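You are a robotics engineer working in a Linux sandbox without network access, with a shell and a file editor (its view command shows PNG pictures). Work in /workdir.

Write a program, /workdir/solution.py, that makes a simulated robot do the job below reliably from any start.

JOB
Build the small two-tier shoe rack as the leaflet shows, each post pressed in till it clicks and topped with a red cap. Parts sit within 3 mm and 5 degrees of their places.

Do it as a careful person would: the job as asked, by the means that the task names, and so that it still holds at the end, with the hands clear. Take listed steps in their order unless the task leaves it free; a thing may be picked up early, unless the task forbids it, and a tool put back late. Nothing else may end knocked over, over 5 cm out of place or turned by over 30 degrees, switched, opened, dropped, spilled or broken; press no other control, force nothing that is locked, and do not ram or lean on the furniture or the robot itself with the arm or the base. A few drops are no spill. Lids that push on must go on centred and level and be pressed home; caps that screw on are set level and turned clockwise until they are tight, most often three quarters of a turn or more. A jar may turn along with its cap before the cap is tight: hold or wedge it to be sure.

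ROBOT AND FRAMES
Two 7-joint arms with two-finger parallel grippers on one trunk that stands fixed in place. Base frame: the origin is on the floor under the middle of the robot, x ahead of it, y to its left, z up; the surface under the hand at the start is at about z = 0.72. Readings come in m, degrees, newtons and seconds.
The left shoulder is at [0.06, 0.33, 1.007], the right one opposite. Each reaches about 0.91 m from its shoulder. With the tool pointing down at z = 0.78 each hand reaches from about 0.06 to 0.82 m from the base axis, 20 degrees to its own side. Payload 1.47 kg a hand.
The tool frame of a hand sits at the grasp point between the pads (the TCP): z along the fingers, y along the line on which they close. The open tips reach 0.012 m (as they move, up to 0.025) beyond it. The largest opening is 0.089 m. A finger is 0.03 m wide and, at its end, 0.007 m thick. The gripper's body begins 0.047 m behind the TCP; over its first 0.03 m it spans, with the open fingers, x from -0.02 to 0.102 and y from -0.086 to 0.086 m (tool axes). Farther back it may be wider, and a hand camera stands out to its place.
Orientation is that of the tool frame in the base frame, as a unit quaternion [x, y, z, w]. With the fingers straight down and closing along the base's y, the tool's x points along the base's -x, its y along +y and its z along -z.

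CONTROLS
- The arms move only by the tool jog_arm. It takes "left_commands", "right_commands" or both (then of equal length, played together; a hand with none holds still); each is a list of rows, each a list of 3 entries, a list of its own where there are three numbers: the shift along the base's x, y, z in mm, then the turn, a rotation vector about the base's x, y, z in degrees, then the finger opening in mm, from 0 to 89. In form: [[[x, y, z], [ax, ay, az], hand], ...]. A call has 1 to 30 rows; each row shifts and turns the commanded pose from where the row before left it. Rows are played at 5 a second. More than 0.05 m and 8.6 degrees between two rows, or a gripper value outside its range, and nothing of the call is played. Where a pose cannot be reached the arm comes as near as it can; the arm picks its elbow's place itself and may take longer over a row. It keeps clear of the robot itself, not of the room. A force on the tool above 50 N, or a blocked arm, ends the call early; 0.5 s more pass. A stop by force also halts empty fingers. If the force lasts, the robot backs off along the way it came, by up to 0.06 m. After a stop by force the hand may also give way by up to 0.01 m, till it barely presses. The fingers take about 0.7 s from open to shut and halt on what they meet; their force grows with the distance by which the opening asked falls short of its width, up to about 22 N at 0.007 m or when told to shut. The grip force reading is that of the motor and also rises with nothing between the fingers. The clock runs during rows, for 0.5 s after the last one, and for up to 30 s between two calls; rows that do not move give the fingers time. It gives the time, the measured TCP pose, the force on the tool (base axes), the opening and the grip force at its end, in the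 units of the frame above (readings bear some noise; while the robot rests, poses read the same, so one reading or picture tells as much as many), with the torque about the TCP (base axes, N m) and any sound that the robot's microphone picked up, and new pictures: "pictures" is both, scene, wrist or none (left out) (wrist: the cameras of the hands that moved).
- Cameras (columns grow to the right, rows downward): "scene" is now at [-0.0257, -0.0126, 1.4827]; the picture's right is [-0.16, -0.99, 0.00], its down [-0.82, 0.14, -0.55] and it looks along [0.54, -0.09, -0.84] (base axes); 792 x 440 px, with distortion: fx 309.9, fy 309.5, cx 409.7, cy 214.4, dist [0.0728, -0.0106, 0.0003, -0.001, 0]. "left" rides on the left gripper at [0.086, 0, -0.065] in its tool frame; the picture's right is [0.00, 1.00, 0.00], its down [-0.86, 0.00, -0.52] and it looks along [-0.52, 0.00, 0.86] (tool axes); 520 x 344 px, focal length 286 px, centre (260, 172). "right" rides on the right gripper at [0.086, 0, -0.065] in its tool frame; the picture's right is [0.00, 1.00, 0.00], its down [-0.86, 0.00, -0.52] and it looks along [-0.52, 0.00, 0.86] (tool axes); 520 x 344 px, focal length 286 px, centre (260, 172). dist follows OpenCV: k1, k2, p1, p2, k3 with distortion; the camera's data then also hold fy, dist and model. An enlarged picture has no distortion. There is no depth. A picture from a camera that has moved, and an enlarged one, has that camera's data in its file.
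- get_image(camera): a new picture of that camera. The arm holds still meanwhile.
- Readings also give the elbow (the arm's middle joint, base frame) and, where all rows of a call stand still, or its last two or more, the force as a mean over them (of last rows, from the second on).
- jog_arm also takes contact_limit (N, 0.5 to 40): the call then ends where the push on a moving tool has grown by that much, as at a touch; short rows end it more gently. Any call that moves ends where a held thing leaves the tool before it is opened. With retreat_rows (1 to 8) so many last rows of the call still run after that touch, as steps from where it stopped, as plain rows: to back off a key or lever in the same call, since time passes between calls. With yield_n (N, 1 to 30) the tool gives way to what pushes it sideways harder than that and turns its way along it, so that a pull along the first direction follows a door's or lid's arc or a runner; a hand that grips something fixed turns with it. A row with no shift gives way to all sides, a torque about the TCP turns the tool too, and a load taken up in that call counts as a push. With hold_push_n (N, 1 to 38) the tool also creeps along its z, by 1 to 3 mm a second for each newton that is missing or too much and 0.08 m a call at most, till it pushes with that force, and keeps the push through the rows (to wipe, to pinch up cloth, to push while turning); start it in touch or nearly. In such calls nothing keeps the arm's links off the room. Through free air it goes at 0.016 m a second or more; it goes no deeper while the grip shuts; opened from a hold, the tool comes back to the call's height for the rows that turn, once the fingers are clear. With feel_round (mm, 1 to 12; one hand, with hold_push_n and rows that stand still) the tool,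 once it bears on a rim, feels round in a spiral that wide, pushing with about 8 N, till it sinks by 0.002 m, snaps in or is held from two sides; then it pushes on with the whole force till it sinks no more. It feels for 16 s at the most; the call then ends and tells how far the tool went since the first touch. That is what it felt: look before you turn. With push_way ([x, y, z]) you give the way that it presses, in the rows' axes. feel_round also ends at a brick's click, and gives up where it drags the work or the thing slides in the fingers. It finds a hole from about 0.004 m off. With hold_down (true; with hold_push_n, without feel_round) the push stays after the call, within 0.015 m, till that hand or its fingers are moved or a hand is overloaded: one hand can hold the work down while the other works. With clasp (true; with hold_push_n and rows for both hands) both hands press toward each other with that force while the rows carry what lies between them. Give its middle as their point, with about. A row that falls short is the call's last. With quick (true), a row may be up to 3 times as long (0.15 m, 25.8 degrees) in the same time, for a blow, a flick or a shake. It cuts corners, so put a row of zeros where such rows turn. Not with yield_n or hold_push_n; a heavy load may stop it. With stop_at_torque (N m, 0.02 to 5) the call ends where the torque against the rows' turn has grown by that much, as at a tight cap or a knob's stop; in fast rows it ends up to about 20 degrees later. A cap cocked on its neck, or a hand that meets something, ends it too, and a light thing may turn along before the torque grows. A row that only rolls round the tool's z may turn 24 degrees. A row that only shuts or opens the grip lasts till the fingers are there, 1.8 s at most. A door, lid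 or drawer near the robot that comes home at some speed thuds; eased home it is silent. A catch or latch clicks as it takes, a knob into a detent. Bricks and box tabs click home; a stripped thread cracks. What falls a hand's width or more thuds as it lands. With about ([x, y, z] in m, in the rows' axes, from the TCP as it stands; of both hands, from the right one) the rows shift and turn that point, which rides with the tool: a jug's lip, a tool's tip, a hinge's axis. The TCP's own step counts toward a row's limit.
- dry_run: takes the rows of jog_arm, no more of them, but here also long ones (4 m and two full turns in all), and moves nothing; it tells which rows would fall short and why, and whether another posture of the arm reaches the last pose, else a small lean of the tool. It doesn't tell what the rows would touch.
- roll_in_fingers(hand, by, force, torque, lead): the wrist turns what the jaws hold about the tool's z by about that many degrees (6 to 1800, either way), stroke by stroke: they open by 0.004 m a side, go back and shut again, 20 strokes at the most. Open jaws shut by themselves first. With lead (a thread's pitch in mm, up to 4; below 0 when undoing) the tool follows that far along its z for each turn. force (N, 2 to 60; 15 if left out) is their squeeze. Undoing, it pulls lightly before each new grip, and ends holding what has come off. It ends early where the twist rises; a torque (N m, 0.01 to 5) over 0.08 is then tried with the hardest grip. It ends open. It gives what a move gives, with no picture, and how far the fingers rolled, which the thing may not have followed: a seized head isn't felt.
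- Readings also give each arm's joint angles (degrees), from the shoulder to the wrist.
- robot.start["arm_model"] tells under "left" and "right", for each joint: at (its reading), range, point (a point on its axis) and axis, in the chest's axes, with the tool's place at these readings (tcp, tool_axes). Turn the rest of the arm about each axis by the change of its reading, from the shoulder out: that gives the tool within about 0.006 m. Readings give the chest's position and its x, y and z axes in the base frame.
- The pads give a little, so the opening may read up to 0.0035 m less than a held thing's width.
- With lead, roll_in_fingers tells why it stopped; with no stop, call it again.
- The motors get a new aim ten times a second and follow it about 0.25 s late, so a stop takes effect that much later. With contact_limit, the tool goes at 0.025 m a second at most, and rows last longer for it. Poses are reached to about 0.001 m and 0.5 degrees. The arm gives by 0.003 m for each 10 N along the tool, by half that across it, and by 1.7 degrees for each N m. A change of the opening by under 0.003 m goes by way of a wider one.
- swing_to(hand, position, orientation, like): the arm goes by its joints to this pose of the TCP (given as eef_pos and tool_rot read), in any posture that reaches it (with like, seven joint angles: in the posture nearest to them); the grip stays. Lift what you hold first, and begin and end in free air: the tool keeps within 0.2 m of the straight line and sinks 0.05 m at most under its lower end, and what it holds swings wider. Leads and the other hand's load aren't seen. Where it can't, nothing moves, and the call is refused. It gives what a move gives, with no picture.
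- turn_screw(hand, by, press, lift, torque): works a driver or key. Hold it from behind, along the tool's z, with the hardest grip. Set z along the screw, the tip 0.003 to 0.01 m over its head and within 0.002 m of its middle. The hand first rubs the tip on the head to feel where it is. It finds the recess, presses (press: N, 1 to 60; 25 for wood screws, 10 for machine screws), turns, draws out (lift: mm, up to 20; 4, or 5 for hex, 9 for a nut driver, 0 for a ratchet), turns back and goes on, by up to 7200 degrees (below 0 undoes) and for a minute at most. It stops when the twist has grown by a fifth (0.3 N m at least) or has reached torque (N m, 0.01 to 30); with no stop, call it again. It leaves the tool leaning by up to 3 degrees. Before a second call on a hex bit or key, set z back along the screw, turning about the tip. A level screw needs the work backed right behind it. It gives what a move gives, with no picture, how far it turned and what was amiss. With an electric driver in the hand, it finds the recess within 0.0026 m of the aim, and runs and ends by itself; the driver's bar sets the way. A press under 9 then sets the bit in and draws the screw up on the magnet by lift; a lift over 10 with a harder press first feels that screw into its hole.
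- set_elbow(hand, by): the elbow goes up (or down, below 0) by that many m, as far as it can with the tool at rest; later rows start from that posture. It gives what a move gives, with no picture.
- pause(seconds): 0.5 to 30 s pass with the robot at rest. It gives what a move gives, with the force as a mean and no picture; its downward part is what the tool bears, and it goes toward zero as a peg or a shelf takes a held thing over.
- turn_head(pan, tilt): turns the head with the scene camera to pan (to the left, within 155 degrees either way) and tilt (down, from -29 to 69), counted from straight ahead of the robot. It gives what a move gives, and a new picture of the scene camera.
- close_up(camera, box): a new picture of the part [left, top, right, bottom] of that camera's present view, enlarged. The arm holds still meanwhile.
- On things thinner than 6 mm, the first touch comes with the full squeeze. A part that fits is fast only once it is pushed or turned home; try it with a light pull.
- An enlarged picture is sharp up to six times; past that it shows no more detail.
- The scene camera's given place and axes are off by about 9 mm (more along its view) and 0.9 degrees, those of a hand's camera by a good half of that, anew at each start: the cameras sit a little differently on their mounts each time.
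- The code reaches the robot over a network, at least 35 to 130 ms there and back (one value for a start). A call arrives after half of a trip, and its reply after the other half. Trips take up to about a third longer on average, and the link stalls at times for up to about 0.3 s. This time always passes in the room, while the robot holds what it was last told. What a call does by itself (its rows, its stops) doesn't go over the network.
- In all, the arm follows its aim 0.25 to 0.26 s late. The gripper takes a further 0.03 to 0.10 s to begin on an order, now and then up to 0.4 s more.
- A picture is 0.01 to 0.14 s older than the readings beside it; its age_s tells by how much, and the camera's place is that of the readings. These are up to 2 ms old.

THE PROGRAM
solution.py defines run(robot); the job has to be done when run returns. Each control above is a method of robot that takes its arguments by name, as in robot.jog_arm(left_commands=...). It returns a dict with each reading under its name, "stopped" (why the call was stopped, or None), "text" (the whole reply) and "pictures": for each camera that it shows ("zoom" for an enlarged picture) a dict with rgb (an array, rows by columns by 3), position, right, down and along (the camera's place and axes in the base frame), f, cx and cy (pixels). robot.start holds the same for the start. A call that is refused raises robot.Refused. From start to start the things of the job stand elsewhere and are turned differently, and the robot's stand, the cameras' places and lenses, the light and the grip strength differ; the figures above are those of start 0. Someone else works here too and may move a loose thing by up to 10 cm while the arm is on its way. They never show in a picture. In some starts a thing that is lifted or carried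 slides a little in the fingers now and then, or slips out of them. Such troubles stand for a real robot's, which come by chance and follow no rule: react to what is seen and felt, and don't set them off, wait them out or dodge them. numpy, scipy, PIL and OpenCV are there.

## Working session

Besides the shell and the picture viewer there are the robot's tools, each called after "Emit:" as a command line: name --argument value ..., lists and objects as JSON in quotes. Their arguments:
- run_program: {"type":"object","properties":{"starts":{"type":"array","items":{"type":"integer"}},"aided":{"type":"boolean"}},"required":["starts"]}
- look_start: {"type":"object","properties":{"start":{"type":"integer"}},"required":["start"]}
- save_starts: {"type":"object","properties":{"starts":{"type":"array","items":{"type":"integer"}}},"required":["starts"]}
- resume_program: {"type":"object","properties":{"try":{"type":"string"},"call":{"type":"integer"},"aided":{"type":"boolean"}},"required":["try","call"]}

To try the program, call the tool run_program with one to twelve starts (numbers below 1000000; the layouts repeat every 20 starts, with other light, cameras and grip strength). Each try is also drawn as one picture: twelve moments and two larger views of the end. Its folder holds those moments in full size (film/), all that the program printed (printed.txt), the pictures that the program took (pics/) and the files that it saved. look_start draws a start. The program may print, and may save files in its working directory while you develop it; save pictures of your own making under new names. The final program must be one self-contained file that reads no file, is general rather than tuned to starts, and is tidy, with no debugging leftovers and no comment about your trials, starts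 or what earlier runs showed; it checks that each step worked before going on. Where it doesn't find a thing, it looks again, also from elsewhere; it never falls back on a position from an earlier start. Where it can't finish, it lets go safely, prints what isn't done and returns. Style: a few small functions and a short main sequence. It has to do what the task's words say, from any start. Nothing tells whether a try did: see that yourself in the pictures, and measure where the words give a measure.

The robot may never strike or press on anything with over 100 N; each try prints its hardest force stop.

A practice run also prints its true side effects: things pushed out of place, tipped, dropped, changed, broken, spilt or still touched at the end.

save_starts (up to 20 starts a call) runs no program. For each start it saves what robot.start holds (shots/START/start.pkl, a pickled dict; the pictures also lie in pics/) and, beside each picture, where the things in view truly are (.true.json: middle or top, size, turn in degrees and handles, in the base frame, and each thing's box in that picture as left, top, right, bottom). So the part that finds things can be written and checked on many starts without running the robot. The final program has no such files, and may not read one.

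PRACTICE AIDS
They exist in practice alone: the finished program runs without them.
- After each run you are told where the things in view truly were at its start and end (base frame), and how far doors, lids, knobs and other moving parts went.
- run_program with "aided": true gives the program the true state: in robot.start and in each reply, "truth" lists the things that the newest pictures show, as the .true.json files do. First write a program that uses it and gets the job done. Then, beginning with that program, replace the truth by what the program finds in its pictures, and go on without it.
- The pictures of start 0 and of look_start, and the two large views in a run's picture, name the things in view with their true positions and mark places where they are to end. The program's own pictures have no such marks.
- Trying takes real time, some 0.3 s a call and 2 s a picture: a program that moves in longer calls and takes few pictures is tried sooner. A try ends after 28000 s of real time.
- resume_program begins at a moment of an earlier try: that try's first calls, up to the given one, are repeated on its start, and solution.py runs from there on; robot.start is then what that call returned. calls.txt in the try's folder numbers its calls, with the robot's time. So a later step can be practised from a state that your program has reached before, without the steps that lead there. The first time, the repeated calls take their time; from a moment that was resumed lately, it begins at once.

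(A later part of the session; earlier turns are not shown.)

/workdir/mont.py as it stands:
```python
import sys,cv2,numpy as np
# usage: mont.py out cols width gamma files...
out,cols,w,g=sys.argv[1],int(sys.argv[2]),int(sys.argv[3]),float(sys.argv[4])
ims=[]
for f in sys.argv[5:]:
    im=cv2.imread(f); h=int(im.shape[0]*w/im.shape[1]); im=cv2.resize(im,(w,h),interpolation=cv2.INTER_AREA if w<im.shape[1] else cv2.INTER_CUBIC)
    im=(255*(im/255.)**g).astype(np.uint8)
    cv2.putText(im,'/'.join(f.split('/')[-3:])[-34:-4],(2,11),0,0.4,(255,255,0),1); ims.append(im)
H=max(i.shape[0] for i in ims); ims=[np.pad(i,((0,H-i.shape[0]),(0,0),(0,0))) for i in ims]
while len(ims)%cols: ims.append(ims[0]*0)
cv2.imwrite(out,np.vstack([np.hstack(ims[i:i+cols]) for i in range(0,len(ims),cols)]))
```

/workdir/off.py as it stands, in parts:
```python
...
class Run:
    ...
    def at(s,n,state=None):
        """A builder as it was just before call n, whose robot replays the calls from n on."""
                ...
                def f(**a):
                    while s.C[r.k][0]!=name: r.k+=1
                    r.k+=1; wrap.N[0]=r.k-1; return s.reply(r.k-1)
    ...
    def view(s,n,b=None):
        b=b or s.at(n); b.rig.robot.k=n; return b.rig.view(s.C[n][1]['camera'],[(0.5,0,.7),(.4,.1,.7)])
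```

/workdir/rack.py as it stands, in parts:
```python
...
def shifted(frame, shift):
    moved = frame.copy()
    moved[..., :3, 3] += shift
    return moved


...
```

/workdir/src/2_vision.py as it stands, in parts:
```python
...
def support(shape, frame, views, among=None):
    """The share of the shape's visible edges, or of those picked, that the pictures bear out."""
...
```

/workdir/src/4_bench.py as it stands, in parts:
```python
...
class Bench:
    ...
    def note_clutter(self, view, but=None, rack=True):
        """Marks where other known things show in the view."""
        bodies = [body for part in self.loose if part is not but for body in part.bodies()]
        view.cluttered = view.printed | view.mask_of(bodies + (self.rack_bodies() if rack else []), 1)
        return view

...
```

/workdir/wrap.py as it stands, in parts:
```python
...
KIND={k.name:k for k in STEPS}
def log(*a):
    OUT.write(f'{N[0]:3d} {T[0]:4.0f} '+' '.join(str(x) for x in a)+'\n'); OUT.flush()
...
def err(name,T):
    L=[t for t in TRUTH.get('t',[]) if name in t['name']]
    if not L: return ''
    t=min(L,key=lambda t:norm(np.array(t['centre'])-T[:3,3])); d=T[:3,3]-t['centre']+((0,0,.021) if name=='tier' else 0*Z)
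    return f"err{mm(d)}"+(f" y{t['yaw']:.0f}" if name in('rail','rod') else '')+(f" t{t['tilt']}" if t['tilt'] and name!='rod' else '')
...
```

```bash
cd /workdir && cat > t20.py <<'F'
import os; os.environ['OMP_NUM_THREADS']=os.environ['OPENBLAS_NUM_THREADS']='1'
from off import *
import glob,re,multiprocessing as mp
wrap.OUT=open('/dev/null','w'); cv2.setNumThreads(1)
def job(f):
    name=f.split('/')[1]; R=Run(name); out=[]; kind=None
    for l in open(f):
        if 'PICK' in l: kind=KIND[l.split()[3]]; seat=int(l.split()[4])
        if ' set ' in l and ' conf ' in l and kind and kind is not POST:
            n=int(l.split()[0])
            if n+1>=len(R.C) or R.C[n][0]!='close_up' or R.C[n-1][0]!='close_up': continue
            b=R.at(n-1,n+1); be=b.bench; V=[R.view(k,b) for k in (n-1,n)]
            be.built=[e for e in be.built if e!=(kind,seat)]
            V=[be.note_clutter(v,rack=kind is not CAP) for v in V]
            place=be.rack@kind.seats[seat]
            e=re.search(r'err(\[[^]]*\])',l); 
            if not e: continue
            e=eval(e.group(1))
            s0=support(kind.shape,fit(kind.shape,place,V,(0.0003,)*3+(0.2,)*3,reaches=(.002,.0012)),V)
            T=fit(kind.shape,shifted(place,.007*Z),V,(0.0005,.0005,.002)+(0.5,)*3,reaches=REACHES[1:])
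            out.append((kind.name,name[2:],n,e[2],round(float(s0),2),round(float(support(kind.shape,T,V)),2),round(1000*float(T[2,3]-place[2,3]),1)))
    return out
if __name__=='__main__':
    F=[f for f in sorted(glob.glob('runs/0[12]*/log.txt')) if f[5:8]>='016' and f[5:8] not in('022','018','019','020')]
    with mp.Pool() as P: out=sum(P.map(job,F,1),[])
    print(len(out)); out.sort(key=lambda o:o[4]-o[5])
    for o in [o for o in out if o[6]>3][:26]: print(o)
F
time python3 t20.py
```

```text
206
('rod', '3_start69', 842, 0.2, 0.0, 0.32, 8.7)
('rod', '3_start69', 1019, -0.1, 0.07, 0.36, 8.8)
('rod', '3_start68', 595, -7.9, 0.55, 0.83, 3.2)
('rod', '3_start69', 1022, -1.0, 0.06, 0.33, 8.0)
('rod', '3_start69', 663, 0.7, 0.08, 0.35, 9.5)
('rod', '3_start68', 548, -8.2, 0.57, 0.78, 3.1)
('rod', '3_start68', 432, -7.9, 0.41, 0.56, 11.6)
('rail', '6_start13', 287, -1.1, 0.83, 0.92, 3.8)
('rod', '1_start49', 400, -1.0, 0.57, 0.64, 3.1)
('rod', '3_start61', 438, -1.0, 0.03, 0.1, 8.1)
('rail', '3_start61', 316, -1.0, 0.88, 0.86, 5.8)
('rail', '6_start15', 240, -0.1, 0.89, 0.86, 4.4)
('rail', '3_start68', 350, -0.3, 0.75, 0.72, 4.1)
('rod', '3_start68', 426, -7.6, 0.52, 0.48, 5.3)
('rail', '6_start8', 243, -0.3, 0.84, 0.78, 3.4)
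('rod', '3_start68', 488, -7.8, 0.61, 0.54, 4.9)
('rod', '6_start13', 354, -2.3, 0.6, 0.48, 6.9)
('rod', '1_start57', 335, 0.3, 0.78, 0.62, 4.2)
('rod', '3_start68', 429, -7.6, 0.44, 0.27, 9.1)
('rod', '6_start14', 279, 0.1, 0.78, 0.61, 4.4)
('rod', '6_start15', 276, 0.3, 0.76, 0.58, 3.5)
('rod', '6_start17', 276, -0.0, 0.77, 0.58, 4.1)
('rod', '6_start13', 384, -2.1, 0.72, 0.52, 4.6)
('rod', '6_start14', 311, -0.6, 0.76, 0.55, 4.8)
('rod', '6_start13', 322, -2.3, 0.62, 0.41, 6.3)
('rod', '3_start66', 452, -1.0, 0.8, 0.59, 6.3)
real	0m24.885s
user	0m46.265s
sys	0m0.569s
```

Emit:
run_program --starts '[70,71,72,73,74,75,76,77,78,79,84,85]' --aided false

```text
start 70: the program ran to its end; ended at 757 s after 537 calls; force stops 0; side effects: none; picture: runs/024_start70/film.png
truly, at the start (base frame, m): notched rail middle [0.41, -0.19, 0.742], turned -90.0 degrees; notched rail middle [0.353, -0.254, 0.742], turned -100.0 degrees; steel rod middle [0.39, 0.236, 0.747], turned 0.0 degrees; steel rod middle [0.39, 0.286, 0.747], turned 0.0 degrees; steel rod middle [0.39, 0.336, 0.747], turned 0.0 degrees; steel rod middle [0.39, 0.386, 0.747], turned 0.0 degrees; red end cap middle [0.391, 0.452, 0.742], turned -49.0 degrees; red end cap middle [0.245, -0.066, 0.742], turned -109.0 degrees; red end cap middle [0.308, 0.2, 0.742], turned 80.0 degrees; red end cap middle [0.229, 0.132, 0.742], turned -50.0 degrees; round post middle [0.29, -0.325, 0.813], turned -90.0 degrees; round post middle [0.36, -0.325, 0.813], turned -90.0 degrees; round post middle [0.43, -0.325, 0.813], turned -90.0 degrees; round post middle [0.5, -0.325, 0.813], turned -90.0 degrees; lower tier middle [0.42, 0.02, 0.752], turned -90.0 degrees; shoe rack work board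 middle [0.39, 0.02, 0.734], turned -90.0 degrees
truly, at the end (base frame, m): notched rail middle [0.415, 0.154, 0.894], turned -92.0 degrees; notched rail middle [0.407, -0.126, 0.894], turned 88.0 degrees; steel rod middle [0.345, 0.016, 0.898], turned -92.0 degrees; steel rod middle [0.477, 0.012, 0.898], turned -92.0 degrees; steel rod middle [0.434, 0.014, 0.897], turned -92.0 degrees; steel rod middle [0.389, 0.014, 0.898], turned -92.0 degrees; red end cap middle [0.521, 0.151, 0.917], turned -67.0 degrees; red end cap middle [0.512, -0.129, 0.917], turned 141.0 degrees; red end cap middle [0.302, -0.122, 0.917], turned -18.0 degrees; red end cap middle [0.311, 0.157, 0.917], turned -44.0 degrees; round post middle [0.311, 0.157, 0.838], turned -77.0 degrees; round post middle [0.302, -0.123, 0.838], turned -77.0 degrees; round post middle [0.521, 0.151, 0.838], turned 44.0 degrees; round post middle [0.512, -0.129, 0.838], turned -122.0 degrees; yellow duster middle [0.535, -0.548, 0.74], its own corners [[0.58, -0.452, 0.73], [0.55, -0.538, 0.72], [0.507, -0.64, 0.729], [0.525, -0.658, 0.747]], 19% lying open
The shoe rack is built.

start 71: the program ran to its end; ended at 795 s after 521 calls; force stops 0; side effects: none; picture: runs/024_start71/film.png
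truly, at the start (base frame, m): notched rail middle [0.41, -0.19, 0.742], turned -90.0 degrees; notched rail middle [0.474, -0.241, 0.742], turned -91.0 degrees; steel rod middle [0.39, 0.236, 0.747], turned 0.0 degrees; steel rod middle [0.39, 0.286, 0.747], turned 0.0 degrees; steel rod middle [0.39, 0.336, 0.747], turned 0.0 degrees; steel rod middle [0.39, 0.386, 0.747], turned 0.0 degrees; red end cap middle [0.258, 0.067, 0.742], turned 104.0 degrees; red end cap middle [0.248, 0.179, 0.742], turned 24.0 degrees; red end cap middle [0.228, 0.12, 0.742], turned -168.0 degrees; red end cap middle [0.237, -0.198, 0.742], turned 144.0 degrees; round post middle [0.29, -0.325, 0.813], turned -90.0 degrees; round post middle [0.36, -0.325, 0.813], turned -90.0 degrees; round post middle [0.43, -0.325, 0.813], turned -90.0 degrees; round post middle [0.5, -0.325, 0.813], turned -90.0 degrees; lower tier middle [0.42, 0.02, 0.752], turned -90.0 degrees; shoe rack work board middle [0.39, 0.02, 0.734], turned -90.0 degrees
truly, at the end (base frame, m): notched rail middle [0.42, -0.12, 0.894], turned 90.0 degrees; notched rail middle [0.419, 0.16, 0.894], turned -90.0 degrees; steel rod middle [0.353, 0.019, 0.897], turned -90.0 degrees; steel rod middle [0.486, 0.019, 0.897], turned -90.0 degrees; steel rod middle [0.442, 0.019, 0.897], turned -90.0 degrees; steel rod middle [0.397, 0.019, 0.897], turned -90.0 degrees; red end cap middle [0.524, 0.161, 0.917], turned 165.0 degrees; red end cap middle [0.315, -0.12, 0.917], turned -98.0 degrees; red end cap middle [0.315, 0.16, 0.917], turned -48.0 degrees; red end cap middle [0.525, -0.12, 0.917], turned 164.0 degrees; round post middle [0.315, 0.16, 0.838], turned -59.0 degrees; round post middle [0.315, -0.12,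 0.838], turned -15.0 degrees; round post middle [0.525, 0.16, 0.838], turned -45.0 degrees; round post middle [0.525, -0.12, 0.838], turned -44.0 degrees; yellow duster middle [0.535, -0.548, 0.74], its own corners [[0.58, -0.452, 0.73], [0.55, -0.538, 0.72], [0.507, -0.64, 0.729], [0.526, -0.658, 0.747]], 19% lying open
Trying again: the rack is not to be seen.
The shoe rack is built.

start 72: the program ran to its end; ended at 756 s after 529 calls; force stops 0; side effects: none; picture: runs/024_start72/film.png
truly, at the start (base frame, m): notched rail middle [0.41, -0.19, 0.742], turned -90.0 degrees; notched rail middle [0.41, -0.255, 0.742], turned 90.0 degrees; steel rod middle [0.39, 0.236, 0.747], turned 0.0 degrees; steel rod middle [0.39, 0.286, 0.747], turned 0.0 degrees; steel rod middle [0.39, 0.336, 0.747], turned 0.0 degrees; steel rod middle [0.39, 0.386, 0.747], turned 0.0 degrees; red end cap middle [0.242, -0.125, 0.742], turned 27.0 degrees; red end cap middle [0.237, 0.025, 0.742], turned -14.0 degrees; red end cap middle [0.227, -0.209, 0.742], turned 111.0 degrees; red end cap middle [0.224, -0.022, 0.742], turned -10.0 degrees; round post middle [0.29, -0.325, 0.813], turned -90.0 degrees; round post middle [0.36, -0.325, 0.813], turned -90.0 degrees; round post middle [0.43, -0.325, 0.813], turned -90.0 degrees; round post middle [0.5, -0.325, 0.813], turned -90.0 degrees; lower tier middle [0.42, 0.02, 0.752], turned -90.0 degrees; leaflet middle [0.697, -0.031, 0.853], turned -97.0 degrees
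truly, at the end (base frame, m): notched rail middle [0.42, 0.161, 0.894], turned -90.0 degrees; notched rail middle [0.421, -0.119, 0.894], turned 90.0 degrees; steel rod middle [0.442, 0.021, 0.898], turned -90.0 degrees; steel rod middle [0.487, 0.021, 0.898], turned -90.0 degrees; steel rod middle [0.399, 0.021, 0.898], turned -90.0 degrees; steel rod middle [0.354, 0.02, 0.897], turned -90.0 degrees; red end cap middle [0.316, -0.119, 0.917], turned 147.0 degrees; red end cap middle [0.525, 0.161, 0.917], turned 62.0 degrees; red end cap middle [0.526, -0.119, 0.917], turned 100.0 degrees; red end cap middle [0.314, 0.16, 0.917], turned 66.0 degrees; round post middle [0.315, 0.16, 0.838], turned -60.0 degrees; round post middle [0.316, -0.12, 0.838], turned -15.0 degrees; round post middle [0.525, 0.161, 0.838], turned -45.0 degrees; round post middle [0.526, -0.119, 0.838], turned -96.0 degrees; yellow duster middle [0.535, -0.548, 0.74], its own corners [[0.58, -0.452, 0.73], [0.55, -0.538, 0.72], [0.507, -0.64, 0.729], [0.526, -0.658, 0.747]], 19% lying open
Trying again: a rail is not in the fingers.
The shoe rack is built.

start 73: the program ran to its end; ended at 741 s after 512 calls; force stops 0; side effects: none; picture: runs/024_start73/film.png
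truly, at the start (base frame, m): notched rail middle [0.61, -0.19, 0.742], turned -90.0 degrees; notched rail middle [0.543, -0.395, 0.742], turned -76.0 degrees; steel rod middle [0.59, 0.236, 0.747], turned 0.0 degrees; steel rod middle [0.59, 0.286, 0.747], turned 0.0 degrees; steel rod middle [0.59, 0.336, 0.747], turned 0.0 degrees; steel rod middle [0.59, 0.386, 0.747], turned 0.0 degrees; red end cap middle [0.473, 0.062, 0.742], turned -132.0 degrees; red end cap middle [0.429, -0.179, 0.742], turned -115.0 degrees; red end cap middle [0.436, 0.015, 0.742], turned -27.0 degrees; red end cap middle [0.445, -0.086, 0.742], turned 46.0 degrees; round post middle [0.49, -0.325, 0.813], turned -90.0 degrees; round post middle [0.56, -0.325, 0.813], turned -90.0 degrees; round post middle [0.63, -0.325, 0.813], turned -90.0 degrees; round post middle [0.7, -0.325, 0.813], turned -90.0 degrees; lower tier middle [0.62, 0.02, 0.752], turned -90.0 degrees; shoe rack work board middle [0.59, 0.02, 0.734], turned -90.0 degrees
truly, at the end (base frame, m): notched rail middle [0.62, -0.12, 0.894], turned 90.0 degrees; notched rail middle [0.621, 0.16, 0.894], turned -90.0 degrees; steel rod middle [0.555, 0.019, 0.898], turned -90.0 degrees; steel rod middle [0.686, 0.019, 0.897], turned -90.0 degrees; steel rod middle [0.643, 0.021, 0.898], turned -90.0 degrees; steel rod middle [0.599, 0.02, 0.898], turned -90.0 degrees; red end cap middle [0.515, 0.16, 0.917], turned -43.0 degrees; red end cap middle [0.516, -0.12, 0.917], turned -115.0 degrees; red end cap middle [0.725, 0.16, 0.917], turned 3.0 degrees; red end cap middle [0.726, -0.12, 0.917], turned 30.0 degrees; round post middle [0.725, 0.16, 0.838], turned -45.0 degrees; round post middle [0.515, 0.16, 0.838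], turned -91.0 degrees; round post middle [0.515, -0.12, 0.838], turned -105.0 degrees; round post middle [0.725, -0.12, 0.838], turned -75.0 degrees
The shoe rack is built.

start 74: the program ran to its end; ended at 754 s after 495 calls; force stops 0; side effects: none; picture: runs/024_start74/film.png
truly, at the start (base frame, m): notched rail middle [0.51, -0.19, 0.742], turned -90.0 degrees; notched rail middle [0.629, -0.248, 0.742], turned 95.0 degrees; steel rod middle [0.49, 0.236, 0.747], turned 0.0 degrees; steel rod middle [0.49, 0.286, 0.747], turned 0.0 degrees; steel rod middle [0.49, 0.336, 0.747], turned 0.0 degrees; steel rod middle [0.49, 0.386, 0.747], turned 0.0 degrees; red end cap middle [0.61, 0.198, 0.742], turned 179.0 degrees; red end cap middle [0.328, 0.058, 0.742], turned 144.0 degrees; red end cap middle [0.329, -0.256, 0.742], turned -90.0 degrees; red end cap middle [0.355, 0.177, 0.742], turned 61.0 degrees; round post middle [0.39, -0.325, 0.813], turned -90.0 degrees; round post middle [0.46, -0.325, 0.813], turned -90.0 degrees; round post middle [0.53, -0.325, 0.813], turned -90.0 degrees; round post middle [0.6, -0.325, 0.813], turned -90.0 degrees; lower tier middle [0.52, 0.02, 0.752], turned -90.0 degrees; shoe rack work board middle [0.49, 0.02, 0.734], turned -90.0 degrees
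truly, at the end (base frame, m): notched rail middle [0.52, 0.16, 0.894], turned -90.0 degrees; notched rail middle [0.521, -0.119, 0.894], turned 90.0 degrees; steel rod middle [0.455, 0.019, 0.898], turned -90.0 degrees; steel rod middle [0.587, 0.021, 0.897], turned -90.0 degrees; steel rod middle [0.542, 0.02, 0.897], turned -90.0 degrees; steel rod middle [0.499, 0.02, 0.898], turned -90.0 degrees; red end cap middle [0.416, -0.12, 0.917], turned 75.0 degrees; red end cap middle [0.625, 0.161, 0.917], turned -171.0 degrees; red end cap middle [0.415, 0.16, 0.917], turned -105.0 degrees; red end cap middle [0.626, -0.119, 0.917], turned -103.0 degrees; round post middle [0.625, 0.161, 0.838], turned -45.0 degrees; round post middle [0.415, 0.16, 0.838], turned -75.0 degrees; round post middle [0.416, -0.12, 0.838], turned -105.0 degrees; round post middle [0.626, -0.119, 0.838], turned -29.0 degrees
The shoe rack is built.

start 75: the program ran to its end; ended at 727 s after 510 calls; force stops 0; side effects: none; picture: runs/024_start75/film.png
truly, at the start (base frame, m): notched rail middle [0.46, -0.09, 0.742], turned -90.0 degrees; notched rail middle [0.46, -0.155, 0.742], turned 90.0 degrees; steel rod middle [0.44, 0.336, 0.747], turned 0.0 degrees; steel rod middle [0.44, 0.386, 0.747], turned 0.0 degrees; steel rod middle [0.44, 0.436, 0.747], turned 0.0 degrees; steel rod middle [0.44, 0.486, 0.747], turned 0.0 degrees; red end cap middle [0.288, 0.295, 0.742], turned -60.0 degrees; red end cap middle [0.282, 0.2, 0.742], turned 0.0 degrees; red end cap middle [0.346, 0.303, 0.742], turned -95.0 degrees; red end cap middle [0.28, -0.155, 0.742], turned -102.0 degrees; round post middle [0.34, -0.225, 0.813], turned -90.0 degrees;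 round post middle [0.41, -0.225, 0.813], turned -90.0 degrees; round post middle [0.48, -0.225, 0.813], turned -90.0 degrees; round post middle [0.55, -0.225, 0.813], turned -90.0 degrees; lower tier middle [0.47, 0.12, 0.752], turned -90.0 degrees; shoe rack work board middle [0.44, 0.12, 0.734], turned -90.0 degrees
truly, at the end (base frame, m): notched rail middle [0.471, 0.261, 0.894], turned -90.0 degrees; notched rail middle [0.471, -0.02, 0.894], turned 90.0 degrees; steel rod middle [0.405, 0.12, 0.898], turned -90.0 degrees; steel rod middle [0.537, 0.12, 0.898], turned -90.0 degrees; steel rod middle [0.493, 0.12, 0.898], turned -90.0 degrees; steel rod middle [0.449, 0.12, 0.898], turned -90.0 degrees; red end cap middle [0.576, -0.019, 0.917], turned -180.0 degrees; red end cap middle [0.575, 0.261, 0.917], turned 46.0 degrees; red end cap middle [0.366, -0.02, 0.917], turned 167.0 degrees; red end cap middle [0.365, 0.26, 0.917], turned -42.0 degrees; round post middle [0.365, 0.26, 0.838], turned -78.0 degrees; round post middle [0.575, 0.261, 0.838], turned -29.0 degrees; round post middle [0.366, -0.02, 0.838], turned -44.0 degrees; round post middle [0.576, -0.019, 0.838], turned -45.0 degrees
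The shoe rack is built.

start 76: the program ran to its end; ended at 779 s after 531 calls; force stops 0; side effects: none; picture: runs/024_start76/film.png
truly, at the start (base frame, m): notched rail middle [0.51, -0.14, 0.742], turned -90.0 degrees; notched rail middle [0.51, -0.205, 0.742], turned 90.0 degrees; steel rod middle [0.49, 0.286, 0.747], turned 0.0 degrees; steel rod middle [0.49, 0.336, 0.747], turned 0.0 degrees; steel rod middle [0.49, 0.386, 0.747], turned 0.0 degrees; steel rod middle [0.49, 0.436, 0.747], turned 0.0 degrees; red end cap middle [0.353, 0.149, 0.742], turned -176.0 degrees; red end cap middle [0.356, 0.008, 0.742], turned 105.0 degrees; red end cap middle [0.335, 0.053, 0.742], turned 54.0 degrees; red end cap middle [0.36, -0.176, 0.742], turned 131.0 degrees; round post middle [0.39, -0.275, 0.813], turned -90.0 degrees; round post middle [0.46, -0.275, 0.813], turned -90.0 degrees; round post middle [0.53, -0.275, 0.813], turned -90.0 degrees; round post middle [0.6, -0.275, 0.813], turned -90.0 degrees; lower tier middle [0.52, 0.07, 0.752], turned -90.0 degrees; shoe rack work board middle [0.49, 0.07, 0.734], turned -90.0 degrees
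truly, at the end (base frame, m): notched rail middle [0.518, 0.21, 0.894], turned -89.0 degrees; notched rail middle [0.522, -0.07, 0.894], turned 91.0 degrees; steel rod middle [0.454, 0.069, 0.898], turned -89.0 degrees; steel rod middle [0.586, 0.071, 0.898], turned -89.0 degrees; steel rod middle [0.542, 0.071, 0.898], turned -89.0 degrees; steel rod middle [0.498, 0.07, 0.898], turned -89.0 degrees; red end cap middle [0.413, 0.209, 0.917], turned -12.0 degrees; red end cap middle [0.416, -0.071, 0.917], turned 45.0 degrees; red end cap middle [0.623, 0.212, 0.917], turned 105.0 degrees; red end cap middle [0.626, -0.069, 0.917], turned 103.0 degrees; round post middle [0.623, 0.211, 0.838], turned -44.0 degrees; round post middle [0.413, 0.209, 0.838], turned -28.0 degrees; round post middle [0.416, -0.071, 0.838], turned -104.0 degrees; round post middle [0.626, -0.069, 0.838], turned -117.0 degrees
Trying again: a rail is not in the fingers.
The shoe rack is built.

start 77: the program ran to its end; ended at 810 s after 534 calls; force stops 0; side effects: none; picture: runs/024_start77/film.png
truly, at the start (base frame, m): notched rail middle [0.51, -0.19, 0.742], turned -90.0 degrees; notched rail middle [0.633, -0.259, 0.742], turned 83.0 degrees; steel rod middle [0.49, 0.236, 0.747], turned 0.0 degrees; steel rod middle [0.49, 0.286, 0.747], turned 0.0 degrees; steel rod middle [0.49, 0.336, 0.747], turned 0.0 degrees; steel rod middle [0.49, 0.386, 0.747], turned 0.0 degrees; red end cap middle [0.363, -0.134, 0.742], turned 41.0 degrees; red end cap middle [0.356, -0.039, 0.742], turned 145.0 degrees; red end cap middle [0.369, 0.098, 0.742], turned 15.0 degrees; red end cap middle [0.336, -0.223, 0.742], turned -79.0 degrees; round post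 middle [0.39, -0.325, 0.813], turned -90.0 degrees; round post middle [0.46, -0.325, 0.813], turned -90.0 degrees; round post middle [0.53, -0.325, 0.813], turned -90.0 degrees; round post middle [0.6, -0.325, 0.813], turned -90.0 degrees; yellow duster middle [0.635, -0.548, 0.74], its own corners [[0.68, -0.452, 0.73], [0.65, -0.538, 0.72], [0.607, -0.64, 0.729], [0.625, -0.658, 0.747]], 19% lying open; lower tier middle [0.52, 0.02, 0.752], turned -90.0 degrees
truly, at the end (base frame, m): notched rail middle [0.522, -0.121, 0.894], turned 90.0 degrees; notched rail middle [0.52, 0.16, 0.894], turned -90.0 degrees; steel rod middle [0.455, 0.018, 0.897], turned -90.0 degrees; steel rod middle [0.587, 0.019, 0.898], turned -90.0 degrees; steel rod middle [0.543, 0.02, 0.898], turned -90.0 degrees; steel rod middle [0.499, 0.019, 0.898], turned -90.0 degrees; red end cap middle [0.416, -0.121, 0.917], turned -124.0 degrees; red end cap middle [0.625, 0.16, 0.917], turned -125.0 degrees; red end cap middle [0.626, -0.119, 0.917], turned -179.0 degrees; red end cap middle [0.415, 0.159, 0.917], turned -94.0 degrees; round post middle [0.625, 0.16, 0.838], turned -45.0 degrees; round post middle [0.415, 0.159, 0.838], turned -75.0 degrees; round post middle [0.416, -0.121, 0.838], turned -14.0 degrees; round post middle [0.626, -0.12, 0.838], turned -60.0 degrees
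Trying again: the fingers did not get down beside a rail.
The shoe rack is built.

start 78: the program ran to its end; ended at 1139 s after 516 calls; force stops 0; side effects: none; picture: runs/024_start78/film.png
truly, at the start (base frame, m): notched rail middle [0.51, -0.19, 0.742], turned -90.0 degrees; notched rail middle [0.667, -0.278, 0.741], turned -85.0 degrees; steel rod middle [0.49, 0.236, 0.747], turned 0.0 degrees; steel rod middle [0.49, 0.286, 0.747], turned 0.0 degrees; steel rod middle [0.49, 0.336, 0.747], turned 0.0 degrees; steel rod middle [0.49, 0.386, 0.747], turned 0.0 degrees; red end cap middle [0.519, 0.201, 0.742], turned 99.0 degrees; red end cap middle [0.338, 0.203, 0.742], turned -83.0 degrees; red end cap middle [0.342, -0.327, 0.742], turned 62.0 degrees; red end cap middle [0.351, -0.038, 0.742], turned -77.0 degrees; round post middle [0.39, -0.325, 0.813], turned -90.0 degrees; round post middle [0.46, -0.325, 0.813], turned -90.0 degrees; round post middle [0.53, -0.325, 0.813], turned -90.0 degrees; round post middle [0.6, -0.325, 0.813], turned -90.0 degrees; lower tier middle [0.52, 0.02, 0.752], turned -90.0 degrees; shoe rack work board middle [0.49, 0.02, 0.734], turned -90.0 degrees
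truly, at the end (base frame, m): notched rail middle [0.51, -0.19, 0.742], turned -90.0 degrees; notched rail middle [0.667, -0.278, 0.741], turned -85.0 degrees; steel rod middle [0.49, 0.236, 0.747], turned 0.0 degrees; steel rod middle [0.49, 0.286, 0.747], turned 0.0 degrees; steel rod middle [0.49, 0.336, 0.747], turned 0.0 degrees; steel rod middle [0.49, 0.386, 0.747], turned 0.0 degrees; red end cap middle [0.519, 0.201, 0.742], turned 99.0 degrees; red end cap middle [0.338, 0.203, 0.742], turned -83.0 degrees; red end cap middle [0.342, -0.327, 0.742], turned 62.0 degrees; red end cap middle [0.351, -0.038, 0.742], turned -77.0 degrees; round post middle [0.39, -0.325, 0.813], turned -90.0 degrees; round post middle [0.46, -0.325, 0.813], turned -90.0 degrees; round post middle [0.53, -0.325, 0.813], turned -90.0 degrees; round post middle [0.6, -0.325, 0.813], turned -90.0 degrees
Trying again: the cameras do not agree on the rack.
Trying again: the cameras do not agree on the rack.
Trying again: the cameras do not agree on the rack.
Trying again: the cameras do not agree on the rack.
Trying again: the cameras do not agree on the rack.
Trying again: the cameras do not agree on the rack.
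Trying again: the cameras do not agree on the rack.
Trying again: the cameras do not agree on the rack.
Trying again: the cameras do not agree on the rack.
Trying again: the cameras do not agree on the rack.
Trying again: the cameras do not agree on the rack.
Trying again: the cameras do not agree on the rack.
Stopped: the cameras do not agree on the rack.
Not fitted: 4 post(s), 2 rail(s), 4 rod(s), 4 cap(s)

start 79: the program ran to its end; ended at 738 s after 509 calls; force stops 0; side effects: none; picture: runs/024_start79/film.png
truly, at the start (base frame, m): notched rail middle [0.461, -0.199, 0.742], turned 93.0 degrees; notched rail middle [0.399, -0.333, 0.742], turned -85.0 degrees; steel rod middle [0.44, 0.286, 0.747], turned 0.0 degrees; steel rod middle [0.44, 0.336, 0.747], turned 0.0 degrees; steel rod middle [0.44, 0.386, 0.747], turned 0.0 degrees; steel rod middle [0.44, 0.436, 0.747], turned 0.0 degrees; red end cap middle [0.274, 0.19, 0.742], turned -7.0 degrees; red end cap middle [0.301, 0.09, 0.742], turned -166.0 degrees; red end cap middle [0.281, -0.06, 0.742], turned 10.0 degrees; red end cap middle [0.294, -0.19, 0.742], turned -169.0 degrees; round post middle [0.34, -0.275, 0.813], turned -90.0 degrees; round post middle [0.41, -0.275, 0.813], turned -90.0 degrees; round post middle [0.48, -0.275, 0.813], turned -90.0 degrees; round post middle [0.55, -0.275, 0.813], turned -90.0 degrees; lower tier middle [0.47, 0.07, 0.752], turned -90.0 degrees; shoe rack work board middle [0.44, 0.07, 0.734], turned -90.0 degrees
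truly, at the end (base frame, m): notched rail middle [0.47, 0.209, 0.894], turned -90.0 degrees; notched rail middle [0.468, -0.071, 0.894], turned 90.0 degrees; steel rod middle [0.491, 0.069, 0.898], turned -90.0 degrees; steel rod middle [0.535, 0.069, 0.897], turned -91.0 degrees; steel rod middle [0.447, 0.069, 0.897], turned -90.0 degrees; steel rod middle [0.403, 0.07, 0.897], turned -90.0 degrees; red end cap middle [0.366, 0.21, 0.917], turned 128.0 degrees; red end cap middle [0.575, 0.208, 0.917], turned -107.0 degrees; red end cap middle [0.363, -0.07, 0.917], turned -36.0 degrees; red end cap middle [0.574, -0.072, 0.917], turned 160.0 degrees; round post middle [0.575, 0.208, 0.838], turned -46.0 degrees; round post middle [0.365, 0.21, 0.838], turned -76.0 degrees; round post middle [0.363, -0.07, 0.838], turned -75.0 degrees; round post middle [0.573, -0.072, 0.838], turned -61.0 degrees
The shoe rack is built.

start 84: the program ran to its end; ended at 816 s after 519 calls; force stops 0; side effects: none; picture: runs/024_start84/film.png
truly, at the start (base frame, m): notched rail middle [0.383, -0.34, 0.742], turned 84.0 degrees; notched rail middle [0.46, -0.205, 0.742], turned 90.0 degrees; steel rod middle [0.44, 0.286, 0.747], turned 0.0 degrees; steel rod middle [0.44, 0.336, 0.747], turned 0.0 degrees; steel rod middle [0.44, 0.386, 0.747], turned 0.0 degrees; steel rod middle [0.44, 0.436, 0.747], turned 0.0 degrees; red end cap middle [0.352, 0.249, 0.742], turned 85.0 degrees; red end cap middle [0.295, 0.095, 0.742], turned -112.0 degrees; red end cap middle [0.276, -0.06, 0.742], turned -162.0 degrees; red end cap middle [0.504, -0.139, 0.742], turned 111.0 degrees; round post middle [0.34, -0.275, 0.813], turned -90.0 degrees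; round post middle [0.41, -0.275, 0.813], turned -90.0 degrees; round post middle [0.48, -0.275, 0.813], turned -90.0 degrees; round post middle [0.55, -0.275, 0.813], turned -90.0 degrees; lower tier middle [0.47, 0.07, 0.752], turned -90.0 degrees; shoe rack work board middle [0.44, 0.07, 0.734], turned -90.0 degrees
truly, at the end (base frame, m): notched rail middle [0.472, -0.069, 0.894], turned 90.0 degrees; notched rail middle [0.471, 0.21, 0.894], turned -90.0 degrees; steel rod middle [0.405, 0.07, 0.897], turned -90.0 degrees; steel rod middle [0.537, 0.071, 0.898], turned -90.0 degrees; steel rod middle [0.493, 0.07, 0.898], turned -90.0 degrees; steel rod middle [0.449, 0.07, 0.897], turned -90.0 degrees; red end cap middle [0.366, -0.07, 0.917], turned -19.0 degrees; red end cap middle [0.576, 0.211, 0.917], turned -52.0 degrees; red end cap middle [0.366, 0.21, 0.917], turned -14.0 degrees; red end cap middle [0.576, -0.069, 0.917], turned 170.0 degrees; round post middle [0.575, 0.211, 0.838], turned -59.0 degrees; round post middle [0.365, 0.21, 0.838], turned -74.0 degrees; round post middle [0.366, -0.07, 0.838], turned -75.0 degrees; round post middle [0.576, -0.069, 0.838], turned -104.0 degrees
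The shoe rack is built.

start 85: the program ran to its end; ended at 1351 s after 888 calls; force stops 0; side effects: tier knob2 on the floor; picture: runs/024_start85/film.png
truly, at the start (base frame, m): notched rail middle [0.51, -0.19, 0.742], turned -90.0 degrees; notched rail middle [0.675, -0.255, 0.741], turned 79.0 degrees; steel rod middle [0.49, 0.236, 0.747], turned 0.0 degrees; steel rod middle [0.49, 0.286, 0.747], turned 0.0 degrees; steel rod middle [0.49, 0.336, 0.747], turned 0.0 degrees; steel rod middle [0.49, 0.386, 0.747], turned 0.0 degrees; red end cap middle [0.331, 0.118, 0.742], turned -175.0 degrees; red end cap middle [0.336, 0.194, 0.742], turned -105.0 degrees; red end cap middle [0.369, 0.02, 0.742], turned 73.0 degrees; red end cap middle [0.347, -0.112, 0.742], turned -38.0 degrees; round post middle [0.39, -0.325, 0.813], turned -90.0 degrees; round post middle [0.46, -0.325, 0.813], turned -90.0 degrees; round post middle [0.53, -0.325, 0.813], turned -90.0 degrees; round post middle [0.6, -0.325, 0.813], turned -90.0 degrees; lower tier middle [0.52, 0.02, 0.752], turned -90.0 degrees; shoe rack work board middle [0.49, 0.02, 0.734], turned -90.0 degrees
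truly, at the end (base frame, m): notched rail middle [0.518, 0.159, 0.894], turned -90.0 degrees; notched rail middle [0.518, -0.121, 0.894], turned 90.0 degrees; steel rod middle [0.452, 0.018, 0.897], turned -90.0 degrees; steel rod middle [0.584, 0.019, 0.897], turned -90.0 degrees; steel rod middle [0.54, 0.019, 0.897], turned -90.0 degrees; steel rod middle [0.496, 0.019, 0.897], turned -90.0 degrees; red end cap middle [0.622, 0.159, 0.917], turned -54.0 degrees; red end cap middle [0.413, 0.159, 0.917], turned -123.0 degrees; red end cap middle [0.624, -0.121, 0.917], turned 157.0 degrees; round post middle [0.622, 0.16, 0.838], turned -45.0 degrees; round post middle [0.412, 0.159, 0.838], turned 0.0 degrees; round post middle [0.413, -0.121, 0.838], turned -105.0 degrees; round post middle [0.624, -0.12, 0.838], turned -59.0 degrees
Trying again: a cap is not in the fingers.
Trying again: no cap was found.
Trying again: no cap was found.
Trying again: no cap was found.
Trying again: no cap was found.
Trying again: no cap was found.
Trying again: no cap was found.
Trying again: no cap was found.
Trying again: no cap was found.
Trying again: no cap was found.
Trying again: no cap was found.
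Trying again: no cap was found.
Trying again: a cap is not where it was.
Stopped: no cap was found.
Not fitted: 1 cap(s)
```

```bash
cd /workdir; ./lg.sh 024_start78 0 120 20; for s in 70 71 72 76 77; do ./lg.sh 024_start$s | head -16; done; ./lg.sh 024_start85 | head -24
```

```text
== runs/024_start78
 15 26 leaflet [546,186,720] az84.1 el-26 0.07
 32 66 short right [-3.5,0.4,2.4] 0.2 J[3,-17,53,134,-17,41,69]
 42 94 cal 0.12 [416.3,25.9,730.8] [416,26,731] az90.1 el0 {'l': [-9.6,-10.2,-48.0],'r': [-9.8,3.4,6.3],'s': [7.0,-17.3,18.1]}
 42 94 SETBACK the cameras do not agree on the rack
 55 120 leaflet [552,186,721] az82.7 el-26 0.12
 82 185 cal 0.19 [411.2,6.1,731.6] [411,6,732] az89.8 el-0 {'l': [5.4,1.7,14.3],'r': [1.3,-9.7,-6.7],'s': [-2.1,-14.3,14.8]}
 82 185 SETBACK the cameras do not agree on the rack
 95 210 leaflet [552,186,720] az82.8 el-26 0.12
== runs/024_start70
 36 66 review po0.04 po0.03 po0.15 po0.02
 88 145 follow 0.62 
103 164 follow 0.74 
122 185 held 0.86 0.58 slid [-7.3,0.7,-5.1] 0.2 yaw165 tilt0
128 193 touch 925.6 7
138 205 held 0.82 0.92 slid [3.1,0.4,5.6] 0.9 yaw150 tilt-0
169 245 follow 0.67 
170 245 held 0.92 0.88 slid [3.7,-0.0,-2.8] -0.7 yaw194 tilt1
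177 257 touch 909.5 8
186 269 review ra0.04 ra0.03
238 340 held 0.89 0.75 slid [3.7,0.7,2.9] 3.5 yaw359 tilt0
244 352 pressed on 4.2 {}
253 366 review ro0.18 ro0.18 ro0.18 ro0.11
334 474 held 1.00 slid [0.1,-0.1,6.1] -0.3 yaw89 tilt-0
341 483 touch 917.1 4
== runs/024_start71
 36 68 review po0.14 po0.03 po0.16 po0.06
 86 148 follow 0.72 
119 194 follow 0.69 
127 205 touch 908.9 8
160 251 touch 910.1 8
169 264 review ra0.00 ra0.03
242 378 review ro0.28 ro0.23 ro0.06 ro0.06
276 423 follow 0.68 
276 423 set True [0.1,-0.6,-1.5] F[-1.4,1.7,5.6] conf 0.57 rack [-0.7,0.3]
373 559 review ro0.64 ro0.64 ro0.68 ro0.68 ca0.00 ca0.00 ca0.00 ca0.00
408 613 follow 0.68 
408 613 set True [0.9,-0.8,0.1] F[-2.3,-0.2,9.4] conf 0.65 rack [0.5,0.0]
462 696 held 0.58 1.00 slid [-0.4,-0.2,-3.1] -0.1 yaw181 tilt-12
468 704 touch 945.8 8
472 711 pressed on 9.1 {'slide': array([-0.00032,-0.0004 , 0. ])}
== runs/024_start72
 36 67 review po0.10 po0.05 po0.13 po0.04
 97 160 touch 908.7 8
172 257 review ra0.05 ra0.00
189 281 ! jog_arm heard: thud
189 281 SETBACK a rail is not in the fingers
190 282 ! jog_arm stopped in row 1 (right hand): the held thing left the tool; the commanded pose is now the measured one
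190 282 short right [160.2,429.3,-79.0] 59.5 J[25,-18,-3,134,-1,63,23]
192 284 review ra0.05 ra0.00
193 284 survey scene +rail[409,-188]-180 missing [0,0,0,0]
262 376 review ro0.20 ro0.20 ro0.24 ro0.22
320 452 touch 911.1 4
345 484 held 0.95 slid [0.2,0.1,5.9] 0.2 yaw90 tilt0
350 492 touch 916.1 4
389 545 review ro0.64 ro0.67 ro0.67 ca0.05 ca0.00 ca0.00 ca0.00
484 683 touch 945.8 8
== runs/024_start76
 36 71 review po0.04 po0.06 po0.27 po0.14
108 189 follow 0.73 
176 281 review ra0.05 ra0.00
202 315 touch 943.3 5
203 317 pressed on 12.2 {}
204 319 pressed on 17.5 {}
205 321 pressed on 3.7 {}
229 356 ! jog_arm heard: thud | stopped in row 3 (right hand): the held thing left the tool; the commanded pose is now the measured one
229 356 short right [-8.9,-80.6,1.3] 0.3 J[31,3,-10,112,0,64,20]
229 356 SETBACK a rail is not in the fingers
230 359 short right [0.6,-9.4,-0.6] 0.3 J[-5,-34,-40,126,-22,82,24]
232 360 review ra0.00
233 360 survey scene +rail[511,-207]-0 missing [0,0,0,0]
269 411 review ro0.10 ro0.00 ro0.15 ro0.00
289 438 held 0.93 slid [0.5,0.1,3.9] 0.1 yaw90 tilt-1
== runs/024_start77
 36 70 review po0.06 po0.04 po0.04 po0.03
 87 166 follow 0.75 
171 281 review ra0.00 ra0.10
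185 300 touch 777.6 4
187 303 SETBACK the fingers did not get down beside a rail
189 306 review ra0.00 ra0.08
190 306 survey scene +rail[427,-185]-179 -rail[505,-184]-179 missing [0,0,0,0]
217 348 touch 942.6 5
219 351 pressed on 18.6 {'slide': array([-0.00156,-0.0012 , 0. ])}
220 353 pressed on 11.5 {}
264 423 review ro0.20 ro0.30 ro0.18 ro0.21
396 603 review ro0.54 ro0.61 ro0.64 ro0.61 ca0.00 ca0.00 ca0.00 ca0.00
498 755 follow 0.70 
534 810 review ro0.57 ro0.61 ro0.64 ro0.67
534 810 END real 966 cpu 74
== runs/024_start85
 36 71 review po0.15 po0.03 po0.04 po0.03
 93 169 follow 0.56 
108 187 follow 0.60 
127 214 held 0.97 0.52 slid [-1.9,0.2,-7.8] -7.6 yaw179 tilt0
133 223 touch 925.0 7
143 235 held 0.97 0.92 slid [1.0,-0.2,7.1] 7.4 yaw210 tilt8
192 301 review ra0.00 ra0.00
211 328 follow 0.73 
218 336 touch 946.0 5
219 338 pressed on 7.5 {}
220 339 pressed on 18.5 {}
221 341 pressed on 7.8 {}
228 349 follow 0.67 
228 349 set True [0.0,0.3,1.8] F[-2.7,-0.2,5.7] conf 0.83 rack [-3.7,-1.4]
263 399 review ro0.18 ro0.16 ro0.07 ro0.10
389 579 review ro0.57 ro0.67 ro0.64 ro0.54 ca0.02 ca0.00 ca0.05 ca0.00
424 632 set True [0.2,0.6,1.0] F[-0.9,1.7,10.8] conf 0.91 rack [-3.5,-1.2]
457 682 set True [0.5,0.2,0.4] F[-1.2,2.0,10.1] conf 0.88 rack [-3.4,-1.4]
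462 697 PICK cap 2 right 1.58 [334,193,743] el90 yaw300 tilt-0 look 0.67 
473 716 ! jog_arm heard: thud
473 716 SETBACK a cap is not in the fingers
474 717 ! jog_arm heard: thud | stopped in row 1 (right hand): the held thing left the tool; the commanded pose is now the measured one
474 717 short right [84.7,810.9,-77.9] 179.9 J[76,24,-18,86,8,71,-62]
```

```bash
cd /workdir && ./lg.sh 024_start70 100 186 40; ./lg.sh 024_start85 108 160 20;  ./lg.sh 024_start85 457 480 20; ./lg.sh 024_start71 470 521 20; ls runs/024_start85/dbg_1[0-4]* runs/024_start70/dbg_1[0-4]* | xargs -n1 basename | tr '\n' ' '
```

```text
== runs/024_start70
103 164 follow 0.74 
103 164 set True [2.3,1.7,0.1] F[-3.1,-2.4,7.8] conf 0.72 rack [-0.8,0.7]
107 171 PICK post 2 right 0.55 [501,-325,813] el90 yaw180 tilt-0 look 0.96 
118 183 picked last 0.97 0.015
122 185 held 0.86 0.58 slid [-7.3,0.7,-5.1] 0.2 yaw165 tilt0
128 193 touch 925.6 7
134 204 short right [-0.3,-0.1,-4.7] 0.8 J[16,10,9,106,-2,66,41]
138 205 held 0.82 0.92 slid [3.1,0.4,5.6] 0.9 yaw150 tilt-0
151 221 set True [-0.5,0.4,-0.1] F[-2.0,-2.6,7.9] conf 0.90 rack [0.9,1.0]
154 228 short right [2.1,3.2,2.3] 0.6 J[30,-28,-15,136,-8,71,-41]
155 228 PICK post 3 right 0.47 [359,-327,813] el90 yaw180 tilt-0 look 0.83 
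166 242 picked last 0.87 0.0149
169 245 follow 0.67 
170 245 held 0.92 0.88 slid [3.7,-0.0,-2.8] -0.7 yaw194 tilt1
177 257 touch 909.5 8
184 264 set True [1.4,0.8,2.7] F[1.7,-0.6,8.4] conf 0.77 rack [0.6,-0.5]
185 269 short right [4.9,0.5,2.1] 0.4 J[-13,-32,-33,127,-17,81,20]
186 269 review ra0.04 ra0.03
== runs/024_start85
108 187 follow 0.60 
108 187 set True [-0.7,1.5,1.6] F[-0.5,-0.2,9.7] conf 0.97 rack [-1.0,-0.9]
112 198 PICK post 2 right 0.63 [600,-324,815] el89 yaw180 tilt-0 look 0.90 
123 212 picked last 0.97 0.0148
127 214 held 0.97 0.52 slid [-1.9,0.2,-7.8] -7.6 yaw179 tilt0
133 223 touch 925.0 7
139 234 short right [-2.2,-1.1,-7.5] 1.0 J[16,19,6,94,-6,61,25]
143 235 held 0.97 0.92 slid [1.0,-0.2,7.1] 7.4 yaw210 tilt8
154 252 short right [-0.8,-0.4,-4.5] 0.3 J[13,26,10,82,-5,72,-6]
157 253 set True [0.5,0.4,-0.1] F[-1.2,-1.0,9.4] conf 0.94 rack [0.1,-1.1]
== runs/024_start85
457 682 set True [0.5,0.2,0.4] F[-1.2,2.0,10.1] conf 0.88 rack [-3.4,-1.4]
462 697 PICK cap 2 right 1.58 [334,193,743] el90 yaw300 tilt-0 look 0.67 
473 716 ! jog_arm heard: thud
473 716 SETBACK a cap is not in the fingers
474 717 ! jog_arm heard: thud | stopped in row 1 (right hand): the held thing left the tool; the commanded pose is now the measured one
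474 717 short right [84.7,810.9,-77.9] 179.9 J[76,24,-18,86,8,71,-62]
475 720 ! swing_to heard: thud
476 720 review ro0.57 ro0.64 ro0.64 ro0.54 ca0.05 ca0.00
== runs/024_start71
472 711 pressed on 9.1 {'slide': array([-0.00032,-0.0004 , 0. ])}
479 718 SETBACK the rack is not to be seen
481 727 review ro0.61 ro0.68 ro0.64 ca0.00
486 744 PICK cap 3 right 2.87 [247,179,742] el90 yaw300 tilt-12 look 0.89 
497 763 picked last 0.98 0.0236
501 767 held 1.00 1.00 slid [0.3,-0.3,-1.6] 0.0 yaw181 tilt-12
507 774 touch 946.4 8
511 782 pressed on 10.9 {'slide': array([-0.00048,-0.0004 , 0. ])}
518 789 set True [-0.4,-0.2,1.1] F[-1.8,0.2,9.3] conf 0.67 rack [-0.7,1.4]
521 794 review ro0.61 ro0.64 ro0.64
521 794 END real 984 cpu 75
dbg_103_conf0.jpg dbg_103_conf1.jpg dbg_103_fol0.jpg dbg_103_fol1.jpg dbg_107_look0.jpg dbg_107_look1.jpg dbg_114_last0.jpg dbg_122_held0.jpg dbg_122_held1.jpg dbg_138_held0.jpg dbg_138_held1.jpg dbg_108_conf0.jpg dbg_108_conf1.jpg dbg_108_fol0.jpg dbg_108_fol1.jpg dbg_112_look0.jpg dbg_112_look1.jpg dbg_119_last0.jpg dbg_127_held0.jpg dbg_127_held1.jpg dbg_143_held0.jpg dbg_143_held1.jpg 
```

```bash
cd /workdir && python3 mont.py m.jpg 3 600 1 runs/024_start70/dbg_122_held{0,1}.jpg runs/024_start70/dbg_088_fol0.jpg runs/024_start85/dbg_127_held{0,1}.jpg runs/024_start85/dbg_093_fol0.jpg
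```

```text
(no output)
```

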